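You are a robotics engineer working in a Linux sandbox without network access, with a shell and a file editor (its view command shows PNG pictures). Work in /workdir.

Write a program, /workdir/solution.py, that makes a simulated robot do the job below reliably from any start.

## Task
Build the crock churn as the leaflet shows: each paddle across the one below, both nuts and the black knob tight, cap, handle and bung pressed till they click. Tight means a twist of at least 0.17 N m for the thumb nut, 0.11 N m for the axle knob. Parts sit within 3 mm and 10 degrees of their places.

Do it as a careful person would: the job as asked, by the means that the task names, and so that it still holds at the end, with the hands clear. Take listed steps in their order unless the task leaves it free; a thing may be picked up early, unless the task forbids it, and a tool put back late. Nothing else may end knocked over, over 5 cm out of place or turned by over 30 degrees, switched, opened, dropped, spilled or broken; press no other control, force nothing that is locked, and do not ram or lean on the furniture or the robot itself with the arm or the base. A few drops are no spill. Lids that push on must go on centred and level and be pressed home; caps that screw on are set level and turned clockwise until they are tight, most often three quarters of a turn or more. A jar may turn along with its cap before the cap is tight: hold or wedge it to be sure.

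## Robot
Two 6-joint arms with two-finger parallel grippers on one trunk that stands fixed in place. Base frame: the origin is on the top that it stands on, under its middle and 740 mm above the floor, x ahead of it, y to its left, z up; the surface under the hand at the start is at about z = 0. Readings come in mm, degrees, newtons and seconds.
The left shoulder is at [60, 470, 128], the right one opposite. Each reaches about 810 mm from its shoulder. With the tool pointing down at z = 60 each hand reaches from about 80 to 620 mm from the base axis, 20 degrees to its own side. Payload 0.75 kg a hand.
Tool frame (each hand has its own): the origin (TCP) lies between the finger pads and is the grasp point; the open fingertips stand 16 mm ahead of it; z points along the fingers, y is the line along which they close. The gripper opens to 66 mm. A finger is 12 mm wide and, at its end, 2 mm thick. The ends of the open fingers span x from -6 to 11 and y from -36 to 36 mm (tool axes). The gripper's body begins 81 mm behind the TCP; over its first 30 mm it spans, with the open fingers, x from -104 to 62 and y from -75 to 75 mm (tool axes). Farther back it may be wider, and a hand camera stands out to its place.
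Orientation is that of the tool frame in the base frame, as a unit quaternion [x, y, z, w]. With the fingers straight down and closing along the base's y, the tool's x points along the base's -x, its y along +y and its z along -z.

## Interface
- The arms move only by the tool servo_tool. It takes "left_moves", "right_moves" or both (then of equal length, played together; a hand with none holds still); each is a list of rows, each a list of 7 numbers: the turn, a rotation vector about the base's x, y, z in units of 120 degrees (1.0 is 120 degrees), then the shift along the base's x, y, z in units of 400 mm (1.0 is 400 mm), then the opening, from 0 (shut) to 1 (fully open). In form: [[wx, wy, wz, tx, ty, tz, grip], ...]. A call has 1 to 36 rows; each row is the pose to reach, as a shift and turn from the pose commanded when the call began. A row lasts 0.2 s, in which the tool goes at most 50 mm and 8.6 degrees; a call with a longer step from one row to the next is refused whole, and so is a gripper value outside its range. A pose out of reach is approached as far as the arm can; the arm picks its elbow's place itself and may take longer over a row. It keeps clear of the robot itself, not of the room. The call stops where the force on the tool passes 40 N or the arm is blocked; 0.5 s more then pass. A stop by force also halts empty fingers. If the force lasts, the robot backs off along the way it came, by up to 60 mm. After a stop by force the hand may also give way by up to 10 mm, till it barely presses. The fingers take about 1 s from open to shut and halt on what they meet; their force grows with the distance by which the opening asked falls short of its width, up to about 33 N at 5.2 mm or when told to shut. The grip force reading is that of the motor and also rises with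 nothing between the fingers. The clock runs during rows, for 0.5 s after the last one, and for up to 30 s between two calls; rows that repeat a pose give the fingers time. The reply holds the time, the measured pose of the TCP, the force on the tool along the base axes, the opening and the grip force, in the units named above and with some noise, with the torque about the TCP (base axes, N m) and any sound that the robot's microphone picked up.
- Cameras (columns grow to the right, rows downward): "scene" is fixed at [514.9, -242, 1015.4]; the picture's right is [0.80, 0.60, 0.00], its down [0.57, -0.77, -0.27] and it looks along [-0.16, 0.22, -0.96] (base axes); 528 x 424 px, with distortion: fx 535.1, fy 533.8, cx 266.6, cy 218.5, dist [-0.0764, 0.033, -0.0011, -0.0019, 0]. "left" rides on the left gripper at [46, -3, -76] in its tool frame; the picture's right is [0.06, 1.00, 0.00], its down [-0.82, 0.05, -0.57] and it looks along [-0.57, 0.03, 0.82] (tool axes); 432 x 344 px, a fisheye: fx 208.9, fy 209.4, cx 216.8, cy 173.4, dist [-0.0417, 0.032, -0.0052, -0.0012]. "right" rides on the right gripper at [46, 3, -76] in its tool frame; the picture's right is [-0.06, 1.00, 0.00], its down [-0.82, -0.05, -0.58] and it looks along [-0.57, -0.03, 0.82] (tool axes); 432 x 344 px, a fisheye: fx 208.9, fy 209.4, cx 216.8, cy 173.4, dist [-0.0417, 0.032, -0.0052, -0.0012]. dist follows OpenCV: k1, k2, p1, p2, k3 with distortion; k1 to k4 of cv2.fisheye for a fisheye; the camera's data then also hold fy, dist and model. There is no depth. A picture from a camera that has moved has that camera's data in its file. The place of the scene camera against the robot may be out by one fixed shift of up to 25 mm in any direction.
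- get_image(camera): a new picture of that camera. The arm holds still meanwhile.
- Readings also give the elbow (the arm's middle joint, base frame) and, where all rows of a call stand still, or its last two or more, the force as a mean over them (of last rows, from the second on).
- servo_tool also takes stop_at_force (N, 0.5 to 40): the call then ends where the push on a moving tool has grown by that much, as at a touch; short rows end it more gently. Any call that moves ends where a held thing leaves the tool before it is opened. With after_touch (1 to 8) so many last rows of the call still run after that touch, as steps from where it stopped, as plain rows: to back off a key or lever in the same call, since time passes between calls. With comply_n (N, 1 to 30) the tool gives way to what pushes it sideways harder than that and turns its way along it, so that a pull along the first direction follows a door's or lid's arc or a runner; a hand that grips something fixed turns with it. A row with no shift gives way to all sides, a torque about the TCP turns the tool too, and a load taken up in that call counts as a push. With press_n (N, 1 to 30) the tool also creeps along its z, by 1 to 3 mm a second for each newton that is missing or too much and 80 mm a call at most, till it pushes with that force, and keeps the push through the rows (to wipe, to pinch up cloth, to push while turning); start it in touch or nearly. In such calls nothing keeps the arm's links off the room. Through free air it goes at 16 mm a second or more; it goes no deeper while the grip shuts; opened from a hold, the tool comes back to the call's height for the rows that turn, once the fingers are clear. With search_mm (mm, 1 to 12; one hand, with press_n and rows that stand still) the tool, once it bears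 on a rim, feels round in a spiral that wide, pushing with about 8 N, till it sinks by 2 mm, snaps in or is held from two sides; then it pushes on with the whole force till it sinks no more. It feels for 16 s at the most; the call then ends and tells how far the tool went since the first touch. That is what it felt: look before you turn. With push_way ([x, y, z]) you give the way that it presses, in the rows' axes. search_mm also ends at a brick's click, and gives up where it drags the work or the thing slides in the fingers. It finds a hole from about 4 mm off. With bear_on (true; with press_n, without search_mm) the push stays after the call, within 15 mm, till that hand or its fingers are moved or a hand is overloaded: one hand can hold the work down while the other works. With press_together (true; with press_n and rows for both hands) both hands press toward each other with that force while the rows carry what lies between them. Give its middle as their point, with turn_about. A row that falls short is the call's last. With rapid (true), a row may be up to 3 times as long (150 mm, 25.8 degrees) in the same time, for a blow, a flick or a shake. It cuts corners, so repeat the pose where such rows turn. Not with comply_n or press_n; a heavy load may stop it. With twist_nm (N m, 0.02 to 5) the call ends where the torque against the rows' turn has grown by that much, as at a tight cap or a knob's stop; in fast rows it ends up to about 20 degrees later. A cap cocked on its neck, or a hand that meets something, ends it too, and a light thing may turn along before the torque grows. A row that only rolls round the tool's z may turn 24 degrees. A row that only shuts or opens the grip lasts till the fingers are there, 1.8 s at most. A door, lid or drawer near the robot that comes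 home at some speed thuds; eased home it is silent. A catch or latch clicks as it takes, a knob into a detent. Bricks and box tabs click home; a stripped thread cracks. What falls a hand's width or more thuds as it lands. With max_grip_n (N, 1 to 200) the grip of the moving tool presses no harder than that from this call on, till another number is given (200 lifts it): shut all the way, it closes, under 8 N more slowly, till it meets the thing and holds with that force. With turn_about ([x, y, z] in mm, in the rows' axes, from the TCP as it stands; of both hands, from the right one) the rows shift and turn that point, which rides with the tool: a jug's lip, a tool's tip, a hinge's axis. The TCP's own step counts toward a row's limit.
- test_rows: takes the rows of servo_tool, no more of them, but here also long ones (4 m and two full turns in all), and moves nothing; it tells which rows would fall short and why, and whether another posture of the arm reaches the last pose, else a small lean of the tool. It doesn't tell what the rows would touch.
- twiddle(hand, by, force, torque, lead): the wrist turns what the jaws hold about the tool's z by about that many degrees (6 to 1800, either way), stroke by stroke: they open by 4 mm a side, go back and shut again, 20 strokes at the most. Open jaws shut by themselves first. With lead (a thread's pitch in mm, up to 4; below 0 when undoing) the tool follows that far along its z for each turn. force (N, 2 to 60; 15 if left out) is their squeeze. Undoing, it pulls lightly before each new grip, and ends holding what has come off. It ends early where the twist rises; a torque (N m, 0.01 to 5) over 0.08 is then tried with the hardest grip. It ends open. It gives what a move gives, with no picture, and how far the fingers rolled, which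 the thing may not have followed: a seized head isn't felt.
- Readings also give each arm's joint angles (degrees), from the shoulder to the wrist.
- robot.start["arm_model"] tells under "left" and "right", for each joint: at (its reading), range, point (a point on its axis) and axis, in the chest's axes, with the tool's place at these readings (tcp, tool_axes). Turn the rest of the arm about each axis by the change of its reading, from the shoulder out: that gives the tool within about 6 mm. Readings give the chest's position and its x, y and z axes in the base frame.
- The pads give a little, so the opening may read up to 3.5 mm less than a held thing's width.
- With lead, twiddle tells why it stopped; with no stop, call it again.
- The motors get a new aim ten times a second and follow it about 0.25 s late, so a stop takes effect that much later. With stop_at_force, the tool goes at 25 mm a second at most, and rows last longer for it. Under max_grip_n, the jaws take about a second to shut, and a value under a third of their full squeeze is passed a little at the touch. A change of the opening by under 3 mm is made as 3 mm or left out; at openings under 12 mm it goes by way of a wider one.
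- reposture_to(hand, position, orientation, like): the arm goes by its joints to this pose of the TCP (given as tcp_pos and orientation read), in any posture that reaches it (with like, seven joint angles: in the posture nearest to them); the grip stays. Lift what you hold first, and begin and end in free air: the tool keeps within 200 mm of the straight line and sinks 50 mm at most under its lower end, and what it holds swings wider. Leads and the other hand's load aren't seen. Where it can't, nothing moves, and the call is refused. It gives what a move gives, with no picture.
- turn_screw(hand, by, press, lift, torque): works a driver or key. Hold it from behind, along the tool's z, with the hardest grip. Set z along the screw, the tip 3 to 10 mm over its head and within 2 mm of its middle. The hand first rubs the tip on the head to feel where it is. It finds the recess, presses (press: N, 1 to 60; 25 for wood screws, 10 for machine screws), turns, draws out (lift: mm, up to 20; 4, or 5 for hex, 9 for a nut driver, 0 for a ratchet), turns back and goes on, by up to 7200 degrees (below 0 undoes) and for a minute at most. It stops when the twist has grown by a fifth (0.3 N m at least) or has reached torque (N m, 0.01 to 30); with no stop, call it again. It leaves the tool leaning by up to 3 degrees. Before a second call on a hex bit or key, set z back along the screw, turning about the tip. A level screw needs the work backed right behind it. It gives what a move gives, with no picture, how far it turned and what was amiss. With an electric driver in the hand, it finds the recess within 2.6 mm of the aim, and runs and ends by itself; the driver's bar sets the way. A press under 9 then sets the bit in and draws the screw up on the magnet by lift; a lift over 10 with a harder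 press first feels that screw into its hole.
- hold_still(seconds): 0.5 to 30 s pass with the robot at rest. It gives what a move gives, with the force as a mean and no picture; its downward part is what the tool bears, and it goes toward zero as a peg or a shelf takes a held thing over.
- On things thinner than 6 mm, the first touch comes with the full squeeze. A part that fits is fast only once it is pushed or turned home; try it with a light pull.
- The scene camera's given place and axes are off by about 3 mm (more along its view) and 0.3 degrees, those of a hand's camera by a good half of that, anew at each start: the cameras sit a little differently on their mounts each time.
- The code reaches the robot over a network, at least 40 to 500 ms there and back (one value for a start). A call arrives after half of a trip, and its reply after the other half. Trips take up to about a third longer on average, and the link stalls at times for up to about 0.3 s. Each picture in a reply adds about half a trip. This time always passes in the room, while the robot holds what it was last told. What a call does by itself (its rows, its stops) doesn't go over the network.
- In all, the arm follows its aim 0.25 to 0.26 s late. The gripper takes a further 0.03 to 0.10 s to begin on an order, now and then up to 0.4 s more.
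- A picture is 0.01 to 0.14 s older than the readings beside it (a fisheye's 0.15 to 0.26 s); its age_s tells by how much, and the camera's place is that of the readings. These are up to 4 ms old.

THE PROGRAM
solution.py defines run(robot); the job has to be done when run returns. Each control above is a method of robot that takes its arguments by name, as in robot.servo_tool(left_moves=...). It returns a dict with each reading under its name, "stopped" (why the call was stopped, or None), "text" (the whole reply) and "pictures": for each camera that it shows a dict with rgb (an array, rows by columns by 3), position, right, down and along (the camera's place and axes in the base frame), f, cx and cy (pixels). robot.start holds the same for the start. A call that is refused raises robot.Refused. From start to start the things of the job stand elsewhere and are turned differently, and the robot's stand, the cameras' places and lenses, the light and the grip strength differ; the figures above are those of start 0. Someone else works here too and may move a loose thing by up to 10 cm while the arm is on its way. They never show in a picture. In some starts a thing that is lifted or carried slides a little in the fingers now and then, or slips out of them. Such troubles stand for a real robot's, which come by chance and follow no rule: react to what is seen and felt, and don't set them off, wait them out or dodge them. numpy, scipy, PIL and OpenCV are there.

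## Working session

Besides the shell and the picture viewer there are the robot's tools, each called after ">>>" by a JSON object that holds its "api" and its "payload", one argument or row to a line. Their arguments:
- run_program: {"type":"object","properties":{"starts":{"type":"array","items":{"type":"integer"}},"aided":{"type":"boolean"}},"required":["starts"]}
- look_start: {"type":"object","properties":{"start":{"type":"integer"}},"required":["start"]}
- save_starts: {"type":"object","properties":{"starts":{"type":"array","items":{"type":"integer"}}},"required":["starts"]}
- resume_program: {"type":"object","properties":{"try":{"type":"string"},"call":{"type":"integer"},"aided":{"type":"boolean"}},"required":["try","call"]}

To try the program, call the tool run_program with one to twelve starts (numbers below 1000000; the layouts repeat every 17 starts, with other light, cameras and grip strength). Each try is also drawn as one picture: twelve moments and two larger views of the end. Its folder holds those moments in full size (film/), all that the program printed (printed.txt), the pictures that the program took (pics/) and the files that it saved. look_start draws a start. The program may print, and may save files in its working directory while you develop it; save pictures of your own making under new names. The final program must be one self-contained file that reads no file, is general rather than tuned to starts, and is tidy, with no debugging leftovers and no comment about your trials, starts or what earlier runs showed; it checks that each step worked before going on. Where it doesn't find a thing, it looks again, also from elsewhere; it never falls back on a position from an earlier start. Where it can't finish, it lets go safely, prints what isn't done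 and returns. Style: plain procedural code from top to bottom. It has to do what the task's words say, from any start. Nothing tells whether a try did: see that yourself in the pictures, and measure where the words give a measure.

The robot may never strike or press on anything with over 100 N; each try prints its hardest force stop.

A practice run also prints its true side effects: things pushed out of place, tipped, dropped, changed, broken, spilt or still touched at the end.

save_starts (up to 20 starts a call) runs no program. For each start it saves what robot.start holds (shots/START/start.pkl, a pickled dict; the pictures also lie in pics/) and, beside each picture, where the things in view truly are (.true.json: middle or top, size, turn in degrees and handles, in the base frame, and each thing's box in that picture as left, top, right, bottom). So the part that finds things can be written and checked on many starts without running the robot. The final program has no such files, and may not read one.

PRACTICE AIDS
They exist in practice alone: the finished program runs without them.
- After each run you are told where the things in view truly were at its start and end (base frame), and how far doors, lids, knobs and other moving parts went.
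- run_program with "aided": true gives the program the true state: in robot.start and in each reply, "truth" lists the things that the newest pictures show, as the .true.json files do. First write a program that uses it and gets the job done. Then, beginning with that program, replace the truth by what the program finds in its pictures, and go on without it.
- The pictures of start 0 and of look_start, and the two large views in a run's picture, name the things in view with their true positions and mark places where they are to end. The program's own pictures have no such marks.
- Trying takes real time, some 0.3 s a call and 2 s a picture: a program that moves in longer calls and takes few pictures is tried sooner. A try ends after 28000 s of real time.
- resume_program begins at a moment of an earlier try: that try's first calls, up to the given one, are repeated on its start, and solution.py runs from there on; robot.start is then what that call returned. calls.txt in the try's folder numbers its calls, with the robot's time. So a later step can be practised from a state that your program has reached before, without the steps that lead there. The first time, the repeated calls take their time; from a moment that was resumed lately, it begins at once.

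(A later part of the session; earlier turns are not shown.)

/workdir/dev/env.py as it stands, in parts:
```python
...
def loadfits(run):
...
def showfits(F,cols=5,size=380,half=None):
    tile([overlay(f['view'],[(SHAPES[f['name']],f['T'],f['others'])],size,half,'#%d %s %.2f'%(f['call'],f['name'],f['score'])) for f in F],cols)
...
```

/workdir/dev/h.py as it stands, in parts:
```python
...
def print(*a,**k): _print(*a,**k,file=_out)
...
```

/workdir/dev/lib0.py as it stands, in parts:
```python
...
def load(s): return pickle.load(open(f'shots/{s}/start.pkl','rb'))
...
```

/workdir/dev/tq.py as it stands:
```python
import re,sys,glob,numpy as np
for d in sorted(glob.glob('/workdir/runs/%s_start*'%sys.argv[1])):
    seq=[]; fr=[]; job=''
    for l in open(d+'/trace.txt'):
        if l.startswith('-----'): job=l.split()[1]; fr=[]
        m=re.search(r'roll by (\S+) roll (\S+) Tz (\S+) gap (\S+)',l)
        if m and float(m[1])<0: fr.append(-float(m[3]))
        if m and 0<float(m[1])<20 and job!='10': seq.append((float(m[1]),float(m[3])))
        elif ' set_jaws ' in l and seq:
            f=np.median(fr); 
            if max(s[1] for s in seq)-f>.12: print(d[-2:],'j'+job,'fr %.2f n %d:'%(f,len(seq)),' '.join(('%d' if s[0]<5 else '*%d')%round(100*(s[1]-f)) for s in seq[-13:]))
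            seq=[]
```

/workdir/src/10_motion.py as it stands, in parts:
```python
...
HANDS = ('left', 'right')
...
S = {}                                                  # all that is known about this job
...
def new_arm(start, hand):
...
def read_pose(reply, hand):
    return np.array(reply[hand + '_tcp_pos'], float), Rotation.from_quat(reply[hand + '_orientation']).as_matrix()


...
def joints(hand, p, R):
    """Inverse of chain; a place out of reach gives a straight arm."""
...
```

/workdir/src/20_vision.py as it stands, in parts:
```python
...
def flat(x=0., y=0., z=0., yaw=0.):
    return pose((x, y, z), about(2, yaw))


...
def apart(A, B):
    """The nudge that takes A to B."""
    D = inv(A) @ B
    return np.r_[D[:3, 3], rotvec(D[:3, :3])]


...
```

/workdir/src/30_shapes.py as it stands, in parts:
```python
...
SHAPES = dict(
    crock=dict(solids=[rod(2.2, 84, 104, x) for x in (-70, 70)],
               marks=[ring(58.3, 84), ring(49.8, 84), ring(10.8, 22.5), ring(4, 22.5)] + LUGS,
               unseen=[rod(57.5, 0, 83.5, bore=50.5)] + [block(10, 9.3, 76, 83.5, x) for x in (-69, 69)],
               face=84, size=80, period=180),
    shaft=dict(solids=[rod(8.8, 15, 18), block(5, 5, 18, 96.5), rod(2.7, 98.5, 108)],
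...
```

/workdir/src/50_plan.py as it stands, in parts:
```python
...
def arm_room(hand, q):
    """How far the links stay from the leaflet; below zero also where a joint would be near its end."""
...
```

>>> {"api": "run_program", "payload": {
  "starts": [17,18,19,20,22,23,24,25],
  "aided": true
}}

```text
start 17: the program ran to its end; ended at 1292 s after 706 calls; force stops 0; side effects: none; picture: runs/024_start17/film.png
truly, at the start (base frame, mm): churn crock middle [290.0, 31.0, 62.0], turned 46.0 degrees; dasher shaft middle [355.0, 170.0, 64.0], turned 46.0 degrees; churn paddle middle [139.0, -247.0, 17.0], turned 46.0 degrees; churn paddle middle [226.0, -158.0, 17.0], turned 46.0 degrees; churn paddle middle [183.0, -290.0, 17.0], turned 46.0 degrees; churn paddle middle [270.0, -201.0, 17.0], turned 46.0 degrees; gear plate middle [101.0, -121.0, 42.0], turned 46.0 degrees; brass pinion middle [441.0, 86.0, 16.0], turned 46.0 degrees; crank wheel middle [456.0, 246.0, 21.0], turned 46.0 degrees; thumb nut middle [491.0, 38.0, 16.0], turned 46.0 degrees; thumb nut middle [535.0, 82.0, 16.0], turned 46.0 degrees; shaft cap middle [484.0, 131.0, 17.0], turned 46.0 degrees; axle knob middle [578.0, 127.0, 16.0], turned 46.0 degrees; crank handle middle [620.0, 171.0, 35.0], turned 46.0 degrees; cork bung middle [549.0, 198.0, 21.0], turned 46.0 degrees; crock churn leaflet middle [169.0, 226.0, 133.0], turned 45.0 degrees
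truly, at the end (base frame, mm): churn crock middle [287.0, 30.0, 62.0], turned 45.0 degrees; gear plate middle [287.0, 29.0, 115.0], turned 45.0 degrees; brass pinion middle [287.0, 30.0, 111.0], turned 52.0 degrees; crank wheel middle [255.0, 61.0, 116.0], turned 45.0 degrees; thumb nut middle [238.0, -20.0, 113.0], turned -106.0 degrees; thumb nut middle [337.0, 79.0, 117.0], turned 8.0 degrees; shaft cap middle [288.0, 29.0, 125.0], turned 24.0 degrees; axle knob middle [255.0, 61.0, 134.0], turned 21.0 degrees; crank handle middle [238.0, 78.0, 138.0], turned 20.0 degrees; cork bung middle [313.0, 1.0, 125.0], turned 14.0 degrees; crock churn leaflet middle [164.0, 228.0, 133.0], turned 43.0 degrees

start 18: the program ran to its end; ended at 1505 s after 951 calls; force stops 0; side effects: none; picture: runs/024_start18/film.png
truly, at the start (base frame, mm): churn crock middle [322.0, -60.0, 62.0], turned 135.0 degrees; dasher shaft middle [184.0, 7.0, 64.0], turned 135.0 degrees; churn paddle middle [598.0, -216.0, 17.0], turned 135.0 degrees; churn paddle middle [509.0, -127.0, 17.0], turned 135.0 degrees; churn paddle middle [641.0, -172.0, 17.0], turned 135.0 degrees; churn paddle middle [553.0, -83.0, 17.0], turned 135.0 degrees; gear plate middle [470.0, -251.0, 42.0], turned 135.0 degrees; brass pinion middle [269.0, 92.0, 16.0], turned 135.0 degrees; crank wheel middle [110.0, 110.0, 21.0], turned 135.0 degrees; thumb nut middle [318.0, 141.0, 16.0], turned 135.0 degrees; thumb nut middle [274.0, 185.0, 16.0], turned 135.0 degrees; shaft cap middle [225.0, 136.0, 17.0], turned 135.0 degrees; axle knob middle [230.0, 230.0, 16.0], turned 135.0 degrees; crank handle middle [187.0, 272.0, 35.0], turned 135.0 degrees; cork bung middle [159.0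, 202.0, 21.0], turned 135.0 degrees; crock churn leaflet middle [162.0, -227.0, 133.0], turned 136.0 degrees
truly, at the end (base frame, mm): churn crock middle [319.0, -62.0, 62.0], turned 131.0 degrees; gear plate middle [318.0, -62.0, 115.0], turned 131.0 degrees; brass pinion middle [319.0, -62.0, 111.0], turned 132.0 degrees; crank wheel middle [284.0, -91.0, 116.0], turned 129.0 degrees; thumb nut middle [365.0, -115.0, 111.0], turned 32.0 degrees; thumb nut middle [273.0, -9.0, 111.0], turned 133.0 degrees; shaft cap middle [319.0, -62.0, 125.0], turned 58.0 degrees; axle knob middle [283.0, -92.0, 134.0], turned 117.0 degrees; crank handle middle [265.0, -106.0, 138.0], turned 93.0 degrees; cork bung middle [346.0, -38.0, 120.0], turned 113.0 degrees; crock churn leaflet middle [162.0, -227.0, 133.0], turned 136.0 degrees

start 19: the program ran to its end; ended at 1495 s after 906 calls; force stops 0; side effects: none; picture: runs/024_start19/film.png
truly, at the start (base frame, mm): churn crock middle [319.0, -62.0, 62.0], turned 134.0 degrees; dasher shaft middle [182.0, 7.0, 64.0], turned 134.0 degrees; churn paddle middle [593.0, -221.0, 17.0], turned 134.0 degrees; churn paddle middle [506.0, -132.0, 17.0], turned 134.0 degrees; churn paddle middle [637.0, -178.0, 17.0], turned 134.0 degrees; churn paddle middle [550.0, -88.0, 17.0], turned 134.0 degrees; gear plate middle [465.0, -255.0, 42.0], turned 134.0 degrees; brass pinion middle [268.0, 91.0, 16.0], turned 134.0 degrees; crank wheel middle [110.0, 111.0, 21.0], turned 134.0 degrees; thumb nut middle [319.0, 140.0, 16.0], turned 134.0 degrees; thumb nut middle [275.0, 184.0, 16.0], turned 134.0 degrees; shaft cap middle [225.0, 135.0, 17.0], turned 134.0 degrees; axle knob middle [232.0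, 229.0, 16.0], turned 134.0 degrees; crank handle middle [190.0, 272.0, 35.0], turned 134.0 degrees; cork bung middle [160.0, 202.0, 21.0], turned 134.0 degrees; crock churn leaflet middle [172.0, -234.0, 133.0], turned 135.0 degrees
truly, at the end (base frame, mm): churn crock middle [320.0, -65.0, 62.0], turned 132.0 degrees; gear plate middle [321.0, -66.0, 115.0], turned 133.0 degrees; brass pinion middle [320.0, -66.0, 111.0], turned 141.0 degrees; crank wheel middle [288.0, -97.0, 116.0], turned 131.0 degrees; thumb nut middle [367.0, -117.0, 113.0], turned -59.0 degrees; thumb nut middle [273.0, -13.0, 111.0], turned 110.0 degrees; shaft cap middle [320.0, -65.0, 125.0], turned 69.0 degrees; axle knob middle [287.0, -97.0, 134.0], turned 95.0 degrees; crank handle middle [270.0, -112.0, 138.0], turned 91.0 degrees; cork bung middle [348.0, -41.0, 119.0], turned 118.0 degrees; crock churn leaflet middle [172.0, -234.0, 133.0], turned 135.0 degrees

start 20: the program ran to its end; ended at 1447 s after 970 calls; force stops 0; side effects: none; picture: runs/024_start20/film.png
truly, at the start (base frame, mm): churn crock middle [314.0, -57.0, 62.0], turned 134.0 degrees; dasher shaft middle [177.0, 12.0, 64.0], turned 134.0 degrees; churn paddle middle [589.0, -215.0, 17.0], turned 134.0 degrees; churn paddle middle [501.0, -126.0, 17.0], turned 134.0 degrees; churn paddle middle [633.0, -172.0, 17.0], turned 134.0 degrees; churn paddle middle [545.0, -82.0, 17.0], turned 134.0 degrees; gear plate middle [461.0, -249.0, 42.0], turned 134.0 degrees; brass pinion middle [263.0, 96.0, 16.0], turned 134.0 degrees; crank wheel middle [104.0, 115.0, 21.0], turned 134.0 degrees; thumb nut middle [313.0, 145.0, 16.0], turned 134.0 degrees; thumb nut middle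 [269.0, 189.0, 16.0], turned 134.0 degrees; shaft cap middle [219.0, 140.0, 17.0], turned 134.0 degrees; axle knob middle [225.0, 234.0, 16.0], turned 134.0 degrees; crank handle middle [183.0, 277.0, 35.0], turned 134.0 degrees; cork bung middle [154.0, 206.0, 21.0], turned 134.0 degrees; crock churn leaflet middle [163.0, -219.0, 133.0], turned 135.0 degrees
truly, at the end (base frame, mm): churn crock middle [307.0, -59.0, 62.0], turned 132.0 degrees; gear plate middle [306.0, -59.0, 115.0], turned 132.0 degrees; brass pinion middle [306.0, -59.0, 111.0], turned -46.0 degrees; crank wheel middle [273.0, -89.0, 116.0], turned 131.0 degrees; thumb nut middle [354.0, -111.0, 111.0], turned 30.0 degrees; thumb nut middle [260.0, -7.0, 111.0], turned -162.0 degrees; shaft cap middle [307.0, -59.0, 125.0], turned 88.0 degrees; axle knob middle [272.0, -89.0, 134.0], turned 92.0 degrees; crank handle middle [255.0, -104.0, 138.0], turned 86.0 degrees; cork bung middle [333.0, -34.0, 119.0], turned 148.0 degrees; crock churn leaflet middle [163.0, -219.0, 133.0], turned 135.0 degrees

start 22: the program ran to its end; ended at 1360 s after 871 calls; force stops 1, the hardest at 40 N; side effects: cc bung is still touched; crock churn leaflet is still touched; picture: runs/024_start22/film.png
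truly, at the start (base frame, mm): churn crock middle [322.0, -60.0, 62.0], turned 135.0 degrees; dasher shaft middle [184.0, 7.0, 64.0], turned 135.0 degrees; churn paddle middle [598.0, -216.0, 17.0], turned 135.0 degrees; churn paddle middle [509.0, -127.0, 17.0], turned 135.0 degrees; churn paddle middle [641.0, -172.0, 17.0], turned 135.0 degrees; churn paddle middle [553.0, -83.0, 17.0], turned 135.0 degrees; gear plate middle [470.0, -251.0, 42.0], turned 135.0 degrees; brass pinion middle [269.0, 92.0, 16.0], turned 135.0 degrees; crank wheel middle [110.0, 110.0, 21.0], turned 135.0 degrees; thumb nut middle [318.0, 141.0, 16.0], turned 135.0 degrees; thumb nut middle [274.0, 185.0, 16.0], turned 135.0 degrees; shaft cap middle [225.0, 136.0, 17.0], turned 135.0 degrees; axle knob middle [230.0, 230.0, 16.0], turned 135.0 degrees; crank handle middle [187.0, 272.0, 35.0], turned 135.0 degrees; cork bung middle [159.0, 202.0, 21.0], turned 135.0 degrees; crock churn board middle [350.0, -32.0, 13.0], turned 135.0 degrees
truly, at the end (base frame, mm): churn crock middle [322.0, -62.0, 62.0], turned 132.0 degrees; gear plate middle [321.0, -62.0, 115.0], turned 131.0 degrees; brass pinion middle [322.0, -62.0, 111.0], turned 133.0 degrees; crank wheel middle [287.0, -91.0, 116.0], turned 131.0 degrees; thumb nut middle [368.0, -114.0, 115.0], turned -86.0 degrees; thumb nut middle [275.0, -10.0, 113.0], turned -57.0 degrees; shaft cap middle [322.0, -62.0, 125.0], turned 59.0 degrees; axle knob middle [287.0, -92.0, 134.0], turned 106.0 degrees; crank handle middle [269.0, -107.0, 138.0], turned 86.0 degrees; cork bung middle [347.0, -51.0, 227.0], turned 127.0 degrees; crock churn board middle [350.0, -32.0, 13.0], turned 135.0 degrees; crock churn leaflet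 middle [166.0, -215.0, 133.0], turned 136.0 degrees

start 23: the program ran to its end; ended at 1572 s after 982 calls; force stops 0; side effects: none; picture: runs/024_start23/film.png
truly, at the start (base frame, mm): churn crock middle [322.0, -60.0, 62.0], turned 135.0 degrees; dasher shaft middle [184.0, 7.0, 64.0], turned 135.0 degrees; churn paddle middle [598.0, -216.0, 17.0], turned 135.0 degrees; churn paddle middle [509.0, -127.0, 17.0], turned 135.0 degrees; churn paddle middle [641.0, -172.0, 17.0], turned 135.0 degrees; churn paddle middle [553.0, -83.0, 17.0], turned 135.0 degrees; gear plate middle [470.0, -251.0, 42.0], turned 135.0 degrees; brass pinion middle [269.0, 92.0, 16.0], turned 135.0 degrees; crank wheel middle [110.0, 110.0, 21.0], turned 135.0 degrees; thumb nut middle [318.0, 141.0, 16.0], turned 135.0 degrees; thumb nut middle [274.0, 185.0, 16.0], turned 135.0 degrees; shaft cap middle [225.0, 136.0, 17.0], turned 135.0 degrees; axle knob middle [230.0, 230.0, 16.0], turned 135.0 degrees; crank handle middle [187.0, 272.0, 35.0], turned 135.0 degrees; cork bung middle [159.0, 202.0, 21.0], turned 135.0 degrees; crock churn leaflet middle [161.0, -228.0, 133.0], turned 133.0 degrees
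truly, at the end (base frame, mm): churn crock middle [324.0, -64.0, 62.0], turned 131.0 degrees; gear plate middle [323.0, -64.0, 115.0], turned 132.0 degrees; brass pinion middle [323.0, -64.0, 111.0], turned 133.0 degrees; crank wheel middle [289.0, -94.0, 116.0], turned 130.0 degrees; thumb nut middle [370.0, -116.0, 111.0], turned 125.0 degrees; thumb nut middle [277.0, -11.0, 111.0], turned 136.0 degrees; shaft cap middle [324.0, -64.0, 125.0], turned 72.0 degrees; axle knob middle [289.0, -94.0, 134.0], turned 94.0 degrees; crank handle middle [271.0, -109.0, 138.0], turned 71.0 degrees; cork bung middle [350.0, -39.0, 119.0], turned 101.0 degrees; crock churn leaflet middle [161.0, -228.0, 133.0], turned 133.0 degrees

start 24: the program ran to its end; ended at 1743 s after 969 calls; force stops 0; side effects: none; picture: runs/024_start24/film.png
truly, at the start (base frame, mm): churn crock middle [320.0, -62.0, 62.0], turned 135.0 degrees; dasher shaft middle [181.0, 4.0, 64.0], turned 135.0 degrees; churn paddle middle [597.0, -215.0, 17.0], turned 135.0 degrees; churn paddle middle [508.0, -128.0, 17.0], turned 135.0 degrees; churn paddle middle [640.0, -171.0, 17.0], turned 135.0 degrees; churn paddle middle [551.0, -83.0, 17.0], turned 135.0 degrees; gear plate middle [470.0, -252.0, 42.0], turned 135.0 degrees; brass pinion middle [265.0, 90.0, 16.0], turned 135.0 degrees; crank wheel middle [106.0, 106.0, 21.0], turned 135.0 degrees; thumb nut middle [314.0, 140.0, 16.0], turned 135.0 degrees; thumb nut middle [270.0, 183.0, 16.0], turned 135.0 degrees; shaft cap middle [221.0, 133.0, 17.0], turned 135.0 degrees; axle knob middle [225.0, 227.0, 16.0], turned 135.0 degrees; crank handle middle [183.0, 269.0, 35.0], turned 135.0 degrees; cork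 bung middle [155.0, 198.0, 21.0], turned 135.0 degrees; crock churn leaflet middle [163.0, -219.0, 133.0], turned 135.0 degrees
truly, at the end (base frame, mm): churn crock middle [322.0, -65.0, 62.0], turned 132.0 degrees; gear plate middle [321.0, -65.0, 115.0], turned 133.0 degrees; brass pinion middle [321.0, -66.0, 111.0], turned 139.0 degrees; crank wheel middle [287.0, -95.0, 116.0], turned 125.0 degrees; thumb nut middle [369.0, -116.0, 111.0], turned 10.0 degrees; thumb nut middle [274.0, -13.0, 111.0], turned 133.0 degrees; shaft cap middle [321.0, -65.0, 125.0], turned 64.0 degrees; axle knob middle [287.0, -96.0, 134.0], turned 131.0 degrees; crank handle middle [268.0, -109.0, 138.0], turned 82.0 degrees; cork bung middle [348.0, -40.0, 120.0], turned 116.0 degrees; crock churn leaflet middle [163.0, -219.0, 133.0], turned 135.0 degrees

start 25: the program ran to its end; ended at 1446 s after 976 calls; force stops 0; side effects: none; picture: runs/024_start25/film.png
truly, at the start (base frame, mm): churn crock middle [322.0, -60.0, 62.0], turned 135.0 degrees; dasher shaft middle [184.0, 7.0, 64.0], turned 135.0 degrees; churn paddle middle [598.0, -216.0, 17.0], turned 135.0 degrees; churn paddle middle [509.0, -127.0, 17.0], turned 135.0 degrees; churn paddle middle [641.0, -172.0, 17.0], turned 135.0 degrees; churn paddle middle [553.0, -83.0, 17.0], turned 135.0 degrees; gear plate middle [470.0, -251.0, 42.0], turned 135.0 degrees; brass pinion middle [269.0, 92.0, 16.0], turned 135.0 degrees; crank wheel middle [110.0, 110.0, 21.0], turned 135.0 degrees; thumb nut middle [318.0, 141.0, 16.0], turned 135.0 degrees; thumb nut middle [274.0, 185.0, 16.0], turned 135.0 degrees; shaft cap middle [225.0, 136.0, 17.0], turned 135.0 degrees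; axle knob middle [230.0, 230.0, 16.0], turned 135.0 degrees; crank handle middle [187.0, 272.0, 35.0], turned 135.0 degrees; cork bung middle [159.0, 202.0, 21.0], turned 135.0 degrees; crock churn leaflet middle [182.0, -238.0, 133.0], turned 135.0 degrees
truly, at the end (base frame, mm): churn crock middle [319.0, -61.0, 62.0], turned 136.0 degrees; gear plate middle [318.0, -61.0, 115.0], turned 136.0 degrees; brass pinion middle [317.0, -60.0, 111.0], turned 141.0 degrees; crank wheel middle [286.0, -93.0, 116.0], turned 135.0 degrees; thumb nut middle [369.0, -110.0, 111.0], turned 21.0 degrees; thumb nut middle [269.0, -12.0, 111.0], turned 139.0 degrees; shaft cap middle [318.0, -60.0, 125.0], turned 83.0 degrees; axle knob middle [286.0, -93.0, 134.0], turned 114.0 degrees; crank handle middle [270.0, -109.0, 138.0], turned 90.0 degrees; cork bung middle [344.0, -34.0, 119.0], turned 120.0 degrees; crock churn leaflet middle [182.0, -238.0, 133.0], turned 135.0 degrees
```

```bash
cd /workdir && ./sum 024 && python dev/tq.py 024 2>&1 | cut -c1-220 | head -60
```

```text
024_start17 t=1289: [6 @572] nut is not on its thread; [7 @669] nut is not on its thread; [13 @1278] bung does not stand in its seat
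024_start18 t=1505: 
024_start19 t=1494: [6 @574] nut is not on its thread
024_start20 t=1447: 
024_start22 t=1355: [6 @521] nut is not on its thread; [7 @667] nut is not on its thread; [11 @939] knob is not where it was; [13 @1353] bung sits askew in fingers; [13 @1355] bung sits askew in fingers; [13 @1355] right arm was stopped on its way
024_start23 t=1571: [6 @398] nut is not where it was
024_start24 t=1742: 
024_start25 t=1445: 
17 j11 fr 0.12 n 7: *6 *1 *14 17 15 19 18
18 j6 fr 0.12 n 4: *1 *21 26 28
18 j7 fr 0.11 n 10: *-2 *2 *0 *2 *14 14 23 18 27 28
18 j11 fr 0.12 n 4: *12 12 18 18
19 j7 fr 0.08 n 27: *3 *5 *1 *3 *6 *5 *2 *7 *10 6 *19 25 28
19 j11 fr 0.11 n 9: *7 *8 11 12 14 16 16 17 19
20 j6 fr 0.12 n 8: *4 *3 *5 *1 *19 18 27 31
20 j7 fr 0.11 n 8: *11 13 19 16 10 5 *6 *30
20 j11 fr 0.11 n 8: *2 *6 *1 *12 10 16 16 20
22 j11 fr 0.09 n 5: *1 *7 *15 23 22
23 j6 fr 0.08 n 10: *3 *13 12 13 10 2 *18 16 19 30
23 j7 fr 0.12 n 9: *7 *3 *6 *6 *11 16 16 19 29
23 j11 fr 0.09 n 6: *4 *9 3 *10 17 18
24 j6 fr 0.10 n 14: *5 *2 *2 *5 *5 *5 *1 *3 *7 *21 20 23 32
24 j7 fr 0.13 n 16: *2 *3 *2 *14 17 20 15 17 8 6 *14 25 23
24 j11 fr 0.10 n 4: *6 *15 18 24
25 j6 fr 0.10 n 11: *1 *5 *16 17 18 19 19 17 8 *2 *33
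25 j7 fr 0.09 n 8: *5 *5 *2 *4 *7 *19 23 31
25 j11 fr 0.10 n 3: *14 19 22
```

```bash
cd /workdir && ./show 024_start17 500 575 150 | tail -42; echo; ./show 024_start19 530 575 150 | tail -16
```

```text
 514.5 #257 set_jaws 0.0 -> 23.9 
 516.3 #258 roll by 76 roll -78.0 Tz 0.14 gap 23.9 gf 9.7 tool [-69.1 -0.5 115.1 | tilt -0.2 1.5 yaw 143.4] 
 518.0 #259 roll by 76 roll -2.7 Tz 0.17 gap 23.9 gf 9.9 tool [-72.2 -0.7 115.5 | tilt -0.3 1.6 yaw 67.8] 
 519.9 #260 roll by 76 roll 73.4 Tz 0.14 gap 23.9 gf 9.6 tool [-74.3 1.6 115.4 | tilt -0.2 1.9 yaw -8.7] 
 522.1 #261 roll by 76 roll 149.9 Tz -0.01 gap 22.8 gf 10.1 tool [-71.5 2.3 114.5 | tilt -0.4 1.5 yaw -84.9] 
 523.4 #262 set_jaws 37.5 -> 37.7 
 525.3 #263 roll by -102 roll 49.0 Tz -0.12 gap 37.7 gf 0.0 tool [-71.8 0.9 117.8 | tilt -0.3 1.6 yaw 16.0] 
 527.2 #264 roll by -102 roll -52.3 Tz -0.12 gap 37.7 gf 0.0 tool [-69.8 -1.2 117.8 | tilt -0.4 1.4 yaw 117.6] 
 529.0 #265 roll by -102 roll -153.8 Tz -0.15 gap 37.7 gf 0.0 tool [-70.4 0.9 111.4 | tilt -0.4 1.8 yaw -140.9] 
 529.0 #266 see_landmark 0.82 [286.1  31.9  45.1   8.3]
 529.0 #266 see_built nut 0.72 [-71.3 -0.1 98.5 | tilt 0.2 -0.5 yaw -0.2]
 532.1 #267 dip h 7.0 at 8.5 err 1.05 -0.61 -> tool [-69.7 0.0 122.4 | tilt -0.8 0.6 yaw -140.7] Fz 1 
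 534.0 #268 dip h 0.0 at 0.0 err -0.48 0.46 -> tool [-69.3 1.8 113.9 | tilt -0.3 1.9 yaw -140.7] Fz -0 
 534.0 #268 straddle tool [-69.3 1.8 113.9 | tilt -0.3 1.9 yaw -140.7] TRUTH nut [-70.    0.5] yaw 119 tilt 0 z [ 98. 110.]; nut [ 208.3  crock [288. 
 536.1 #269 set_jaws 0.0 -> 24.2 
 537.8 #270 roll by 76 roll -78.4 Tz 0.16 gap 23.9 gf 8.9 tool [-69.0 -0.2 113.9 | tilt -0.4 1.8 yaw 144.1] 
 539.4 #271 roll by 76 roll -2.5 Tz 0.17 gap 23.9 gf 9.8 tool [-71.8 -0.9 114.0 | tilt -0.4 1.8 yaw 68.0] 
 541.3 #272 roll by 76 roll 73.4 Tz 0.16 gap 23.9 gf 9.9 tool [-73.9 1.3 114.3 | tilt -0.4 2.2 yaw -8.1] 
 543.5 #273 roll by 76 roll 149.6 Tz 0.12 gap 22.8 gf 8.7 tool [-71.4 2.1 113.1 | tilt -0.3 1.7 yaw -84.2] 
 544.8 #274 set_jaws 37.5 -> 37.7 
 546.6 #275 roll by -102 roll 49.0 Tz -0.14 gap 37.7 gf 0.0 tool [-72.4 0.2 116.5 | tilt -0.5 1.6 yaw 16.4] 
 548.5 #276 roll by -102 roll -52.3 Tz -0.14 gap 37.7 gf 0.1 tool [-70.3 -2.0 116.2 | tilt -0.4 1.5 yaw 117.9] 
 550.4 #277 roll by -102 roll -153.9 Tz -0.16 gap 37.7 gf 0.0 tool [-70.3 0.6 111.8 | tilt -0.3 2.0 yaw -140.5] 
 550.4 #278 see_landmark 0.81 [285.4  32.3  45.    8.3]
 550.4 #278 see_built nut 0.74 [-71.4 -0.2 98.0 | tilt 0.4 -0.4 yaw -0.2]
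 553.5 #279 dip h 7.0 at 8.6 err 0.67 -0.09 -> tool [-69.8 0.6 122.5 | tilt -0.9 0.9 yaw -140.2] Fz 2 
 555.4 #280 dip h 0.0 at -0.6 err -0.62 -0.05 -> tool [-68.9 1.4 113.4 | tilt -0.3 2.2 yaw -140.6] Fz 1 
 555.4 #280 straddle tool [-68.9 1.4 113.4 | tilt -0.3 2.2 yaw -140.6] TRUTH nut [-70.   -0.7] yaw 166 tilt 0 z [ 98. 110.]; nut [ 210.7  crock [288. 
 557.4 #281 set_jaws 0.0 -> 24.2 
 559.7 #282 roll by 76 roll -77.8 Tz 0.15 gap 24.2 gf 9.3 tool [-68.4 -0.2 113.5 | tilt -0.4 2.2 yaw 143.6] 
 561.6 #283 roll by 76 roll -2.2 Tz 0.16 gap 23.9 gf 9.8 tool [-72.4 -1.0 113.6 | tilt -0.5 1.9 yaw 67.6] 
 563.5 #284 roll by 76 roll 73.3 Tz 0.16 gap 23.9 gf 9.3 tool [-75.1 1.8 113.4 | tilt -0.4 2.8 yaw -8.2] 
 565.6 #285 roll by 76 roll 149.7 Tz 0.14 gap 22.8 gf 8.4 tool [-71.8 2.5 112.1 | tilt -0.1 2.6 yaw -84.4] 
 567.1 #286 set_jaws 37.5 -> 37.7 
 569.0 #287 roll by -102 roll 49.1 Tz -0.12 gap 37.7 gf 0.0 tool [-72.8 -0.2 116.1 | tilt -0.4 2.0 yaw 16.2] 
 570.9 #288 roll by -102 roll -52.3 Tz -0.14 gap 37.7 gf 0.0 tool [-70.3 -2.3 116.6 | tilt -0.4 1.8 yaw 118.0] 
 572.9 #289 roll by -102 roll -154.4 Tz -0.13 gap 37.7 gf 0.1 tool [-71.1 1.5 111.7 | tilt -0.4 2.4 yaw -140.1] 
 572.9 #290 see_landmark 0.60 [285.   34.1  44.6   8.3]
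 572.9 #290 see_built nut 0.18 [-70.2 1.1 98.0 | tilt 0.1 0.0 yaw -0.2]
<run_path>.Trouble: the nut is not on its thread
LAST []
TRUTH nut [-70.7   0. ] yaw -151 tilt 0 z [ 97. 109.]; nut [ 211.4 -139.3] yaw 1 tilt 0 z [ 0. 12.]

 560.4 #310 dip h 0.0 at -0.2 err 0.02 0.30 -> tool [-69.6 0.6 113.9 | tilt -0.9 1.1 yaw -113.4] Fz 1 
 560.4 #310 straddle tool [-69.6 0.6 113.9 | tilt -0.9 1.1 yaw -113.4] TRUTH nut [-70.8   0.4] yaw 110 tilt 0 z [ 98. 110.]; nut [ 212.1  crock [320. 
 562.2 #311 set_jaws 0.0 -> 24.5 
 563.7 #312 roll by 76 roll -78.4 Tz 0.14 gap 24.5 gf 9.2 tool [-68.1 -0.9 113.6 | tilt -0.7 1.0 yaw 170.8] 
 565.2 #313 roll by 76 roll -2.7 Tz 0.14 gap 24.5 gf 8.9 tool [-69.8 -2.4 113.6 | tilt -0.8 0.9 yaw 94.9] 
 566.6 #314 roll by 76 roll 73.1 Tz 0.13 gap 24.5 gf 9.2 tool [-71.9 -1.4 113.4 | tilt -1.0 1.3 yaw 19.0] 
 568.1 #315 roll by 76 roll 149.1 Tz 0.17 gap 24.5 gf 9.0 tool [-71.0 0.3 113.1 | tilt -0.7 1.4 yaw -57.1] 
 569.1 #316 set_jaws 37.5 -> 37.4 
 570.8 #317 roll by -102 roll 49.0 Tz -0.13 gap 37.4 gf 0.0 tool [-70.6 -1.1 115.4 | tilt -0.8 0.9 yaw 43.2] 
 572.6 #318 roll by -102 roll -52.5 Tz -0.11 gap 37.4 gf 0.0 tool [-69.7 -1.2 115.3 | tilt -0.6 1.0 yaw 144.6] 
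 574.3 #319 roll by -102 roll -153.9 Tz -0.12 gap 37.4 gf 0.1 tool [-68.8 -1.2 113.9 | tilt -0.8 1.0 yaw -113.8] 
 574.3 #320 see_landmark 0.68 [321.9 -64.3 133.3   9.1]
 574.3 #320 see_built nut 0.21 [-69.5 0.0 98.6 | tilt 0.0 -0.0 yaw -0.2]
<run_path>.Trouble: the nut is not on its thread
LAST []
TRUTH nut [-70.8   0.4] yaw 169 tilt 0 z [ 97. 109.]; nut [ 212.1 -136.2] yaw 1 tilt 0 z [ 0. 12.]
```

```bash
cd /workdir && cat > dev/t.py <<'E'
exec(open('/workdir/dev/env.py').read())
out=[]
for run in ['024_start17','024_start19','024_start22','024_start18']:
    L,F=loadfits(run)
    N=[f for f in F if f['name']=='nut' and np.ndim(f['spread'])==2 and (inv(f['base'])@f['C']@f['T'])[2,3]>85 and f['prior'] is not None]
    print(run,[(f['call'],round(f['score'],2)) for f in N])
    bad=[i for i,f in enumerate(N) if f['score']<.42]
    for i in bad[:2]: out+=N[max(i-1,0):i+1]
showfits(out,5,330,40)
E
python dev/t.py
```

```text
024_start17 [(227, 0.74), (241, 0.78), (254, 0.75), (266, 0.72), (278, 0.74), (290, 0.18), (343, 0.18)]
024_start19 [(257, 0.77), (271, 0.76), (283, 0.74), (295, 0.75), (308, 0.7), (320, 0.21), (347, 0.74), (361, 0.74), (373, 0.67), (385, 0.72), (397, 0.72), (409, 0.74), (421, 0.77), (457, 0.81)]
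024_start22 [(251, 0.75), (265, 0.79), (276, 0.75), (316, 0.24), (343, 0.66), (356, 0.69), (368, 0.7), (380, 0.65), (388, 0.81), (426, 0.25)]
024_start18 [(248, 0.69), (262, 0.76), (274, 0.77), (286, 0.75), (298, 0.79), (310, 0.78), (322, 0.74), (334, 0.72), (345, 0.75), (367, 0.68), (379, 0.71), (394, 0.72), (406, 0.72), (420, 0.65), (432, 0.65), (444, 0.73), (480, 0.68), (497, 0.75)]
```

View /workdir/pics/a.png

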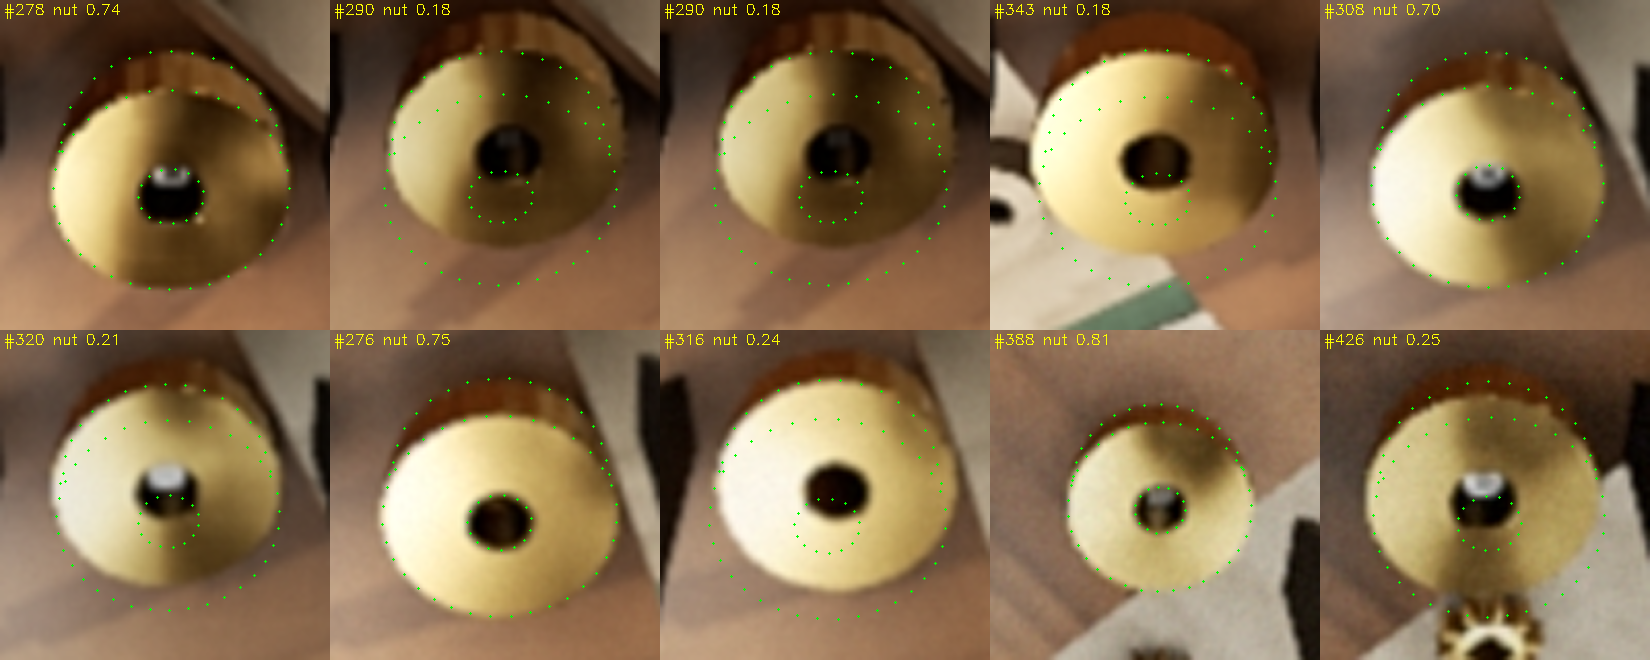

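```bash
cd /workdir && cat > dev/t.py <<'E'
exec(open('/workdir/dev/env.py').read())
out=[]
for run,cs in [('024_start17',(278,290,343)),('024_start19',(320,)),('024_start22',(316,426))]:
    L,F=loadfits(run)
    for c in cs:
        P=[f for f in F if f['call']==c and f['name']=='plate']
        print(run,c,[round(f['score'],2) for f in P],[apart(f['T0'],f['T'])[:3].round(1) for f in P[-1:]], P[-1]['view']['age_s'])
        out.append(P[-1])
showfits(out,3,520,172)
E
python dev/t.py
```

```text
024_start17 278 [0.81, 0.81] [array([-0.3,  0.9,  0.3])] 0.208
024_start17 290 [0.6, 0.6] [array([ 1. ,  1.3, -0.1])] 0.191
024_start17 343 [0.76, 0.76] [array([0. , 1.5, 0.1])] 0.202
024_start19 320 [0.68, 0.68] [array([0. , 0.7, 0. ])] 0.255
024_start22 316 [0.72, 0.72] [array([-0.1, -3. ,  0.2])] 0.248
024_start22 426 [0.72, 0.72] [array([ 1. , -0.4,  0.1])] 0.199
```

View /workdir/pics/a.png

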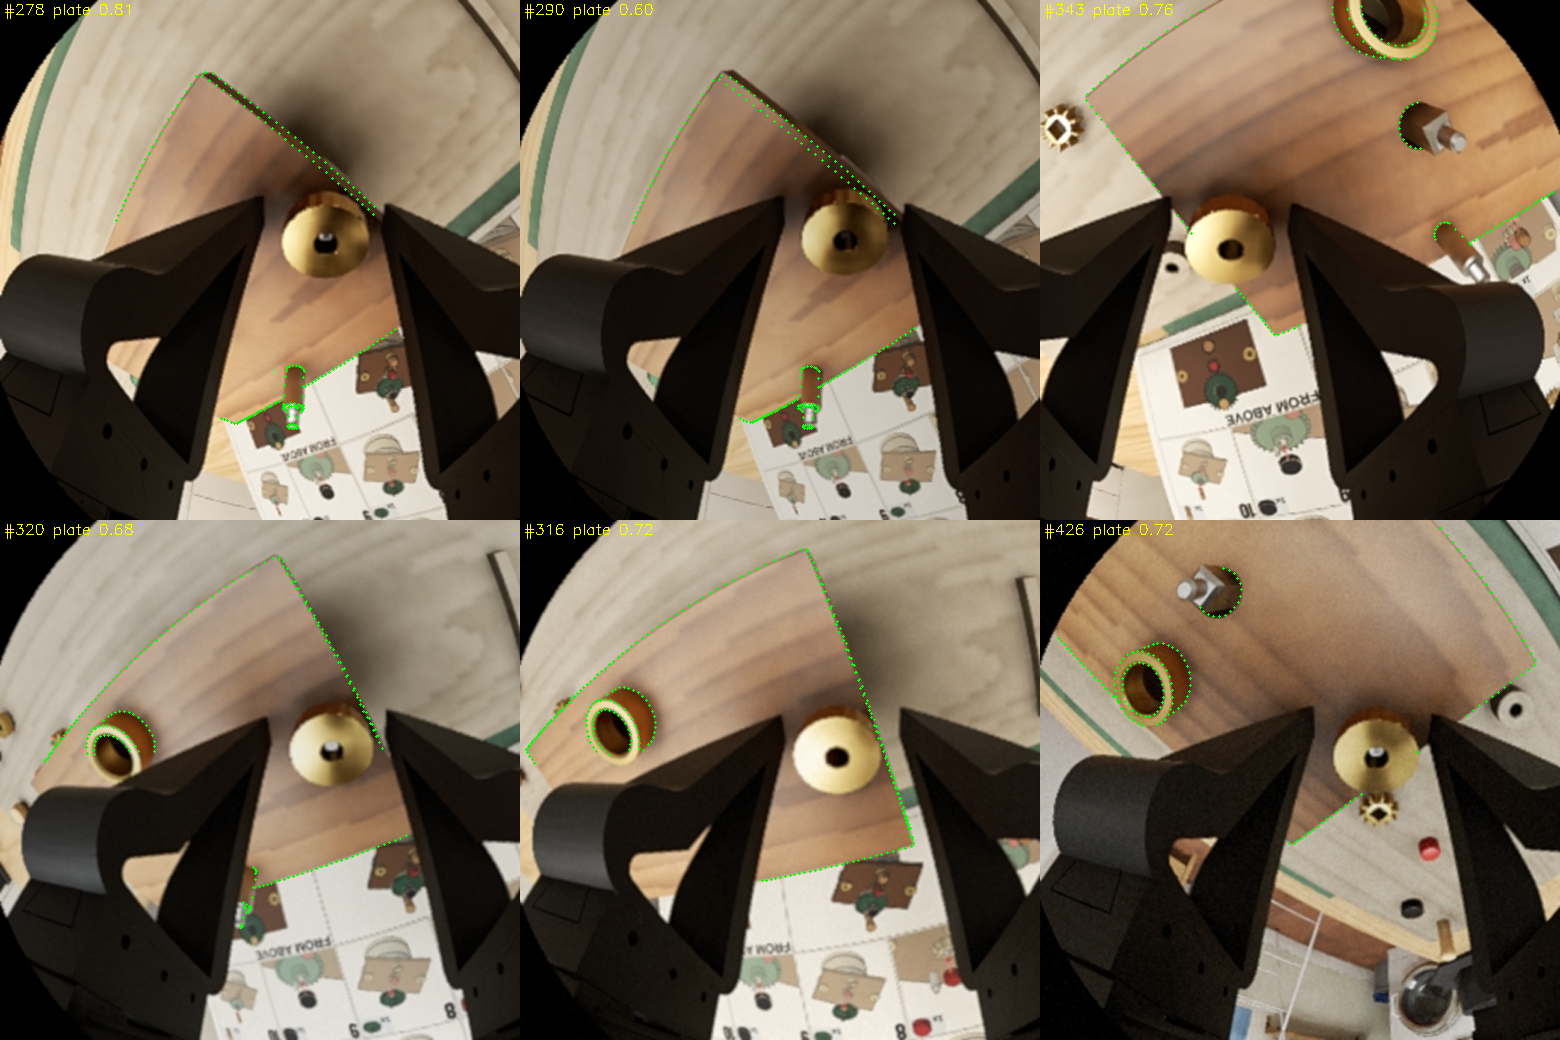

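```bash
cd /workdir && ./show 024_start17 1215 1290 170 | tail -32; echo; ./show 024_start22 1290 1356 190 | tail -32
```

```text
1244.2 #679 settle askew [-0.2  0.3  0. ]
1244.2 #680 see_lying bung True 0.69 [307.6 -60.5 0.0 | tilt 0.0 0.0 yaw 2.0]
1244.2 #680 settle askew [-0.2  0.2  0. ]
1247.2 #681 dip h 0.0 at 1.2 err -0.84 -0.44 -> tool [307.9 -62.9 30.0 | tilt 1.7 -6.4 yaw 107.0] Fz -1 
1248.7 #682 set_jaws 0.0 -> 22.3 
1251.0 #683 go left miss [ 0.3  0.4 -3.2] F [2.9, -0.1, -2.1] [307.6 -58.8 25.6 | tilt -0.2 -0.7 yaw 2.0] 
1251.0 #684 see_held bung 0.69 [ 6.64  0.01 30.04] rot [  6.3  -0.1 104.8] gap 22.3
1255.7 #685 travel left miss [ 1.1 -0.3  0.4]
1255.7 #686 see_held bung 0.71 [ 6.75 -0.01 30.1 ] rot [  6.7   0.1 104.6] gap 22.3
1255.7 #686 see_landmark 0.83 [284.1  29.3  44.1   8.7]
1260.7 #688 dip h 8.0 at 9.9 err 1.39 0.18 -> [0.5 -36.0 115.9 | tilt 0.1 0.8 yaw -30.0] Fz -2 
1260.7 #688 settle askew [ 0.1  0.1 -0. ]
1260.7 #689 see_held bung 0.70 [ 6.79 -0.03 30.1 ] rot [  6.6   0.1 104.6] gap 22.3
1260.7 #689 see_landmark 0.77 [283.9  29.2  44.2   8.6]
1260.7 #689 settle askew [ 0.   0.2 -0. ]
1264.2 #690 dip h -7.0 at -1.6 err -1.55 0.01 -> [-0.3 -38.3 104.4 | tilt -0.0 0.1 yaw -30.1] Fz 1 
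1264.2 #690 touch bung 0 0 -> 6.4 (entry 8.0)
1266.5 #691 dip h -2.0 at 6.0 err -1.27 0.46 -> [0.1 -38.4 104.0 | tilt -0.0 0.1 yaw -30.1] Fz 1 
1268.6 #692 bear_down 4 [0.2 -38.5 104.0 | tilt -0.1 -0.0 yaw -30.2] F [0.3, 1.4, 3.7] gap 22.3 
1270.6 #693 bear_down 7 [-0.6 -39.3 103.6 | tilt -0.1 0.2 yaw -30.2] F [0.0, -0.2, 9.7] gap 22.3 
1272.7 #694 bear_down 0 [-0.5 -39.1 103.8 | tilt -0.1 0.1 yaw -30.1] F [-4.3, 10.7, -5.2] gap 22.3 
1274.0 #695 set_jaws 32.0 -> 32.4 
1276.3 #696 go left miss [0.1 0.7 0. ] F [-5.4, 11.7, -5.3]  
1278.8 #697 travel left miss [-0.8 -0.6  1.6]
1278.8 #698 see_landmark 0.89 [283.8  29.2  44.4   8.6]
1278.8 #698 see_built bung 0.38 [0.0 -37.1 103.8 | tilt 0.0 0.0 yaw -30.0]
<run_path>.Trouble: the bung does not stand in its seat
LAST []
TRUTH bung [ -2.1 -38.9] yaw -31 tilt 8 z [102. 127.]
1281.1 #700 set_jaws 39.3 -> 39.3 
1283.5 #701 go left miss [ 4.9  1.  -0.5] F [0.6, -0.8, 0.5]  ['the left upper arm leant on something, up to 31 N']
1289.5 #703 travel left miss [-4.6 -0.6  4.6]

1310.9 #841 dip h 0.0 at 0.5 err 1.29 0.01 -> tool [305.2 -52.2 28.5 | tilt -0.0 0.1 yaw -26.4] Fz -0 
1312.1 #842 set_jaws 0.0 -> 22.4 
1314.1 #843 go left miss [1.  0.  1.7] F [-1.3, 1.4, -1.7] [306.5 -52.2 31.1 | tilt 0.3 -0.3 yaw 3.1] 
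1314.1 #844 see_held bung 0.64 [ 1.95 -0.1  28.9 ] rot [  1.2  -0.6 -30.2] gap 22.4
1317.2 #845 travel left miss [-1.   1.6 -3.1]
1317.2 #846 see_held bung 0.69 [ 1.99 -0.04 28.69] rot [  0.8  -0.2 -30. ] gap 22.4
1319.0 #847 go left miss [-1.4 -0.2 -1.3] F [0.2, -0.9, -0.4] [199.5 74.9 2.7 | tilt 0.1 0.1 yaw 3.6] 
1320.6 #848 go left miss [-2.   0.1  4.7] F [-1.0, 1.9, 5.6] [198.7 75.3 1.7 | tilt 0.4 -0.1 yaw 3.5] 
1322.0 #849 set_jaws 38.0 -> 38.4 
1324.2 #850 go left miss [-0.9  1.3 -2.7] F [1.1, -4.8, -2.0]  
1330.0 #852 travel left miss [-1.2  0.7  1.7]
1337.1 #854 travel right miss [-1.2  1.7 -5.6]
1337.1 #855 see_lying bung True 0.67 [196.6 74.5 0.0 | tilt 0.0 0.0 yaw 3.5]
1340.9 #857 dip h 14.0 at 14.9 err 2.73 0.07 -> tool [198.0 72.6 43.0 | tilt 1.7 -0.4 yaw 123.4] Fz -1 
1340.9 #857 settle askew [1.  0.3 0. ]
1340.9 #858 see_lying bung True 0.68 [196.3 75.4 0.0 | tilt 0.0 0.0 yaw 3.5]
1340.9 #858 settle askew [ 1.1  0.  -0. ]
1343.3 #859 dip h 0.0 at 2.2 err -1.38 0.76 -> tool [199.1 72.3 30.3 | tilt 1.3 0.1 yaw 123.5] Fz -0 
1344.8 #860 dip h 0.0 at 1.2 err -0.17 0.27 -> tool [197.9 73.1 29.2 | tilt 1.0 0.5 yaw 123.5] Fz -1 
1346.0 #861 set_jaws 0.0 -> 22.4 
1348.0 #862 go right miss [-2.3 -1.1 -1.3] F [1.1, 1.9, -1.7] [193.3 74.6 27.5 | tilt 1.1 0.3 yaw 3.7] 
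1348.0 #863 see_held bung 0.55 [ 0.4  -0.45 27.73] rot [-12.6  -1.3 119.3] gap 22.4
1353.0 #865 travel right miss [ -5.6 -12.9  19.6]
1353.0 #866 see_held bung 0.53 [ 0.59 -0.4  27.52] rot [-12.6  -1.2 119.3] gap 22.4
1353.0 #866 see_landmark 0.74 [320.3 -60.4 131.4   7.7]
<run_path>.Trouble: the bung sits askew in the fingers
LAST ['the right upper arm leant on something, up to 38 N', 'hardest press of base, trunk or arm so far: 38 N', 'stops so far: 1', 'stopped (right hand): the arm was blocked (upper arm on so
TRUTH bung [ -5.1 -23.6] yaw -13 tilt 10 z [151. 177.]
1355.7 #868 go right miss [-6.2 10.9 21. ] F [-7.4, -10.8, 5.0] [-5.8 -27.6 151.7 | tilt -0.9 3.1 yaw -15.3] ['the right upper arm leant on something, up to 34 N', 'hardest press of base, tr
<run_path>.Trouble: the bung sits askew in the fingers
During handling of the above exception, another exception occurred:
<run_path>.Trouble: the right arm was stopped on its way
```

```bash
cd /workdir && cat > dev/lean.py <<'E'
exec(open('/workdir/dev/env.py').read())
for d in sorted(glob.glob('/workdir/runs/%s_start*'%sys.argv[1])+(glob.glob('/workdir/runs/%s_start*'%sys.argv[2]) if len(sys.argv)>2 else [])):
    L=pickle.load(open(d+'/log.pkl','rb')); st=L[0][2]
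    if st['time_s']>0: continue
    for h in HANDS: new_arm(st,h)
    leaf=None; n=0
    for i,(nm,k,o) in enumerate(L):
        for t in o.get('truth') or []:
            if 'leaflet' in t['name']: leaf=t
        if 'left_tcp_pos' not in o: continue
        lines=[l for l in o['text'].split('\n') if 'leant' in l or 'blocked' in l or 'touch' in l and 'truth' not in l[:8]]
        if lines and n<6:
            n+=1
            h='left' if 'left' in lines[0] else 'right'
            q=joints(h,*read_pose(o,h)); S['things']=[dict(name='leaflet',shape=SHAPES['leaflet'],pose=flat(*leaf['centre'][:2],-10,np.radians(leaf['yaw'])),state='fixed')]; S['x']=np.r_[np.zeros(27),10.]
            print(d[-11:],i,o['time_s'],lines[0][:70],np.degrees(q).round(0),'room %.1f'%arm_room(h,q),leaf['centre'][:2],leaf['yaw'])
E
python dev/lean.py 024 022; grep -h "touch bung" runs/024*/trace.txt runs/022*/trace.txt | awk '{printf "%s ", $8}'; echo;  grep -h "touch cap" runs/024*/trace.txt | awk '{printf "%s ", $8}'; echo; grep -h "touch handle" runs/024*/trace.txt | awk '{printf "%s ", $8}'; echo; grep -h "touch nut" runs/024*/trace.txt | awk '{printf "%s ", $8}'; echo; grep -h "touch knob" runs/024*/trace.txt | awk '{printf "%s ", $8}'; echo;  grep -h "touch pinion" runs/024*/trace.txt | awk '{printf "%s ", $8}'; echo; grep -h "touch wheel" runs/024*/trace.txt | awk '{printf "%s ", $8}'
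```

```text
022_start17 888 1645.0 the left upper arm leant on something, up to 23 N [-60.  33.   5.  -3. 115.   1.] room -6.8 [167.0, 228.0] 45.0
024_start17 701 1283.5 the left upper arm leant on something, up to 31 N [-61.  31.   3.  -3. 117. -29.] room -8.2 [168.0, 226.0] 45.0
024_start17 702 1286.9 the left upper arm leant on something, up to 25 N [-18.  73.  59.  -3. 101.  -7.] room 111.1 [164.0, 228.0] 43.0
024_start22 864 1352.1 the right upper arm leant on something, up to 38 N [ 57.  26.   3.  -1. 123.   4.] room -8.7 [163.0, -219.0] 135.0
024_start22 865 1353.0 the right upper arm leant on something, up to 38 N [ 57.  27.   4.  -1. 123.   4.] room -7.6 [164.0, -217.0] 135.0
024_start22 868 1355.7 the right upper arm leant on something, up to 34 N [ 57.  28.   5.  -1. 122.   4.] room -6.4 [165.0, -217.0] 135.0
024_start22 869 1357.5 the right upper arm leant on something, up to 44 N [ 57.  30.   5.  -1. 120.   4.] room -6.8 [165.0, -216.0] 136.0
024_start22 870 1358.4 the right upper arm leant on something, up to 28 N [ 57.  29.   0.  -1. 123.   4.] room -11.3 [166.0, -216.0] 136.0
024_start22 871 1360.0 the right upper arm leant on something, up to 47 N [ 57.  36.   9.  -2. 118.  -4.] room -2.3 [166.0, -215.0] 136.0
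6.4 6.7 7.7 7.4 6.4 6.2 5.3 10.5 9.7 8.0 8.6 7.6 21.2 8.1 10.5 7.6 
1.5 7.5 7.2 1.2 1.7 0.6 1.1 1.9 1.4 2.3 
12.1 6.0 6.0 3.8 4.8 4.7 5.1 5.2 3.9 
6.1 9.1 8.9 8.9 5.7 3.3 5.5 5.9 6.5 6.2 6.3 5.9 6.0 6.2 5.5 6.4 5.4 5.2 5.5 
6.0 5.5 6.5 6.1 5.1 8.1 6.2 8.6 5.9 7.7 5.8 
4.0 5.5 4.1 0.8 2.0 2.3 1.9 3.9 
12.6 13.3 17.4 14.1 13.8 12.3 14.2 12.9 
```

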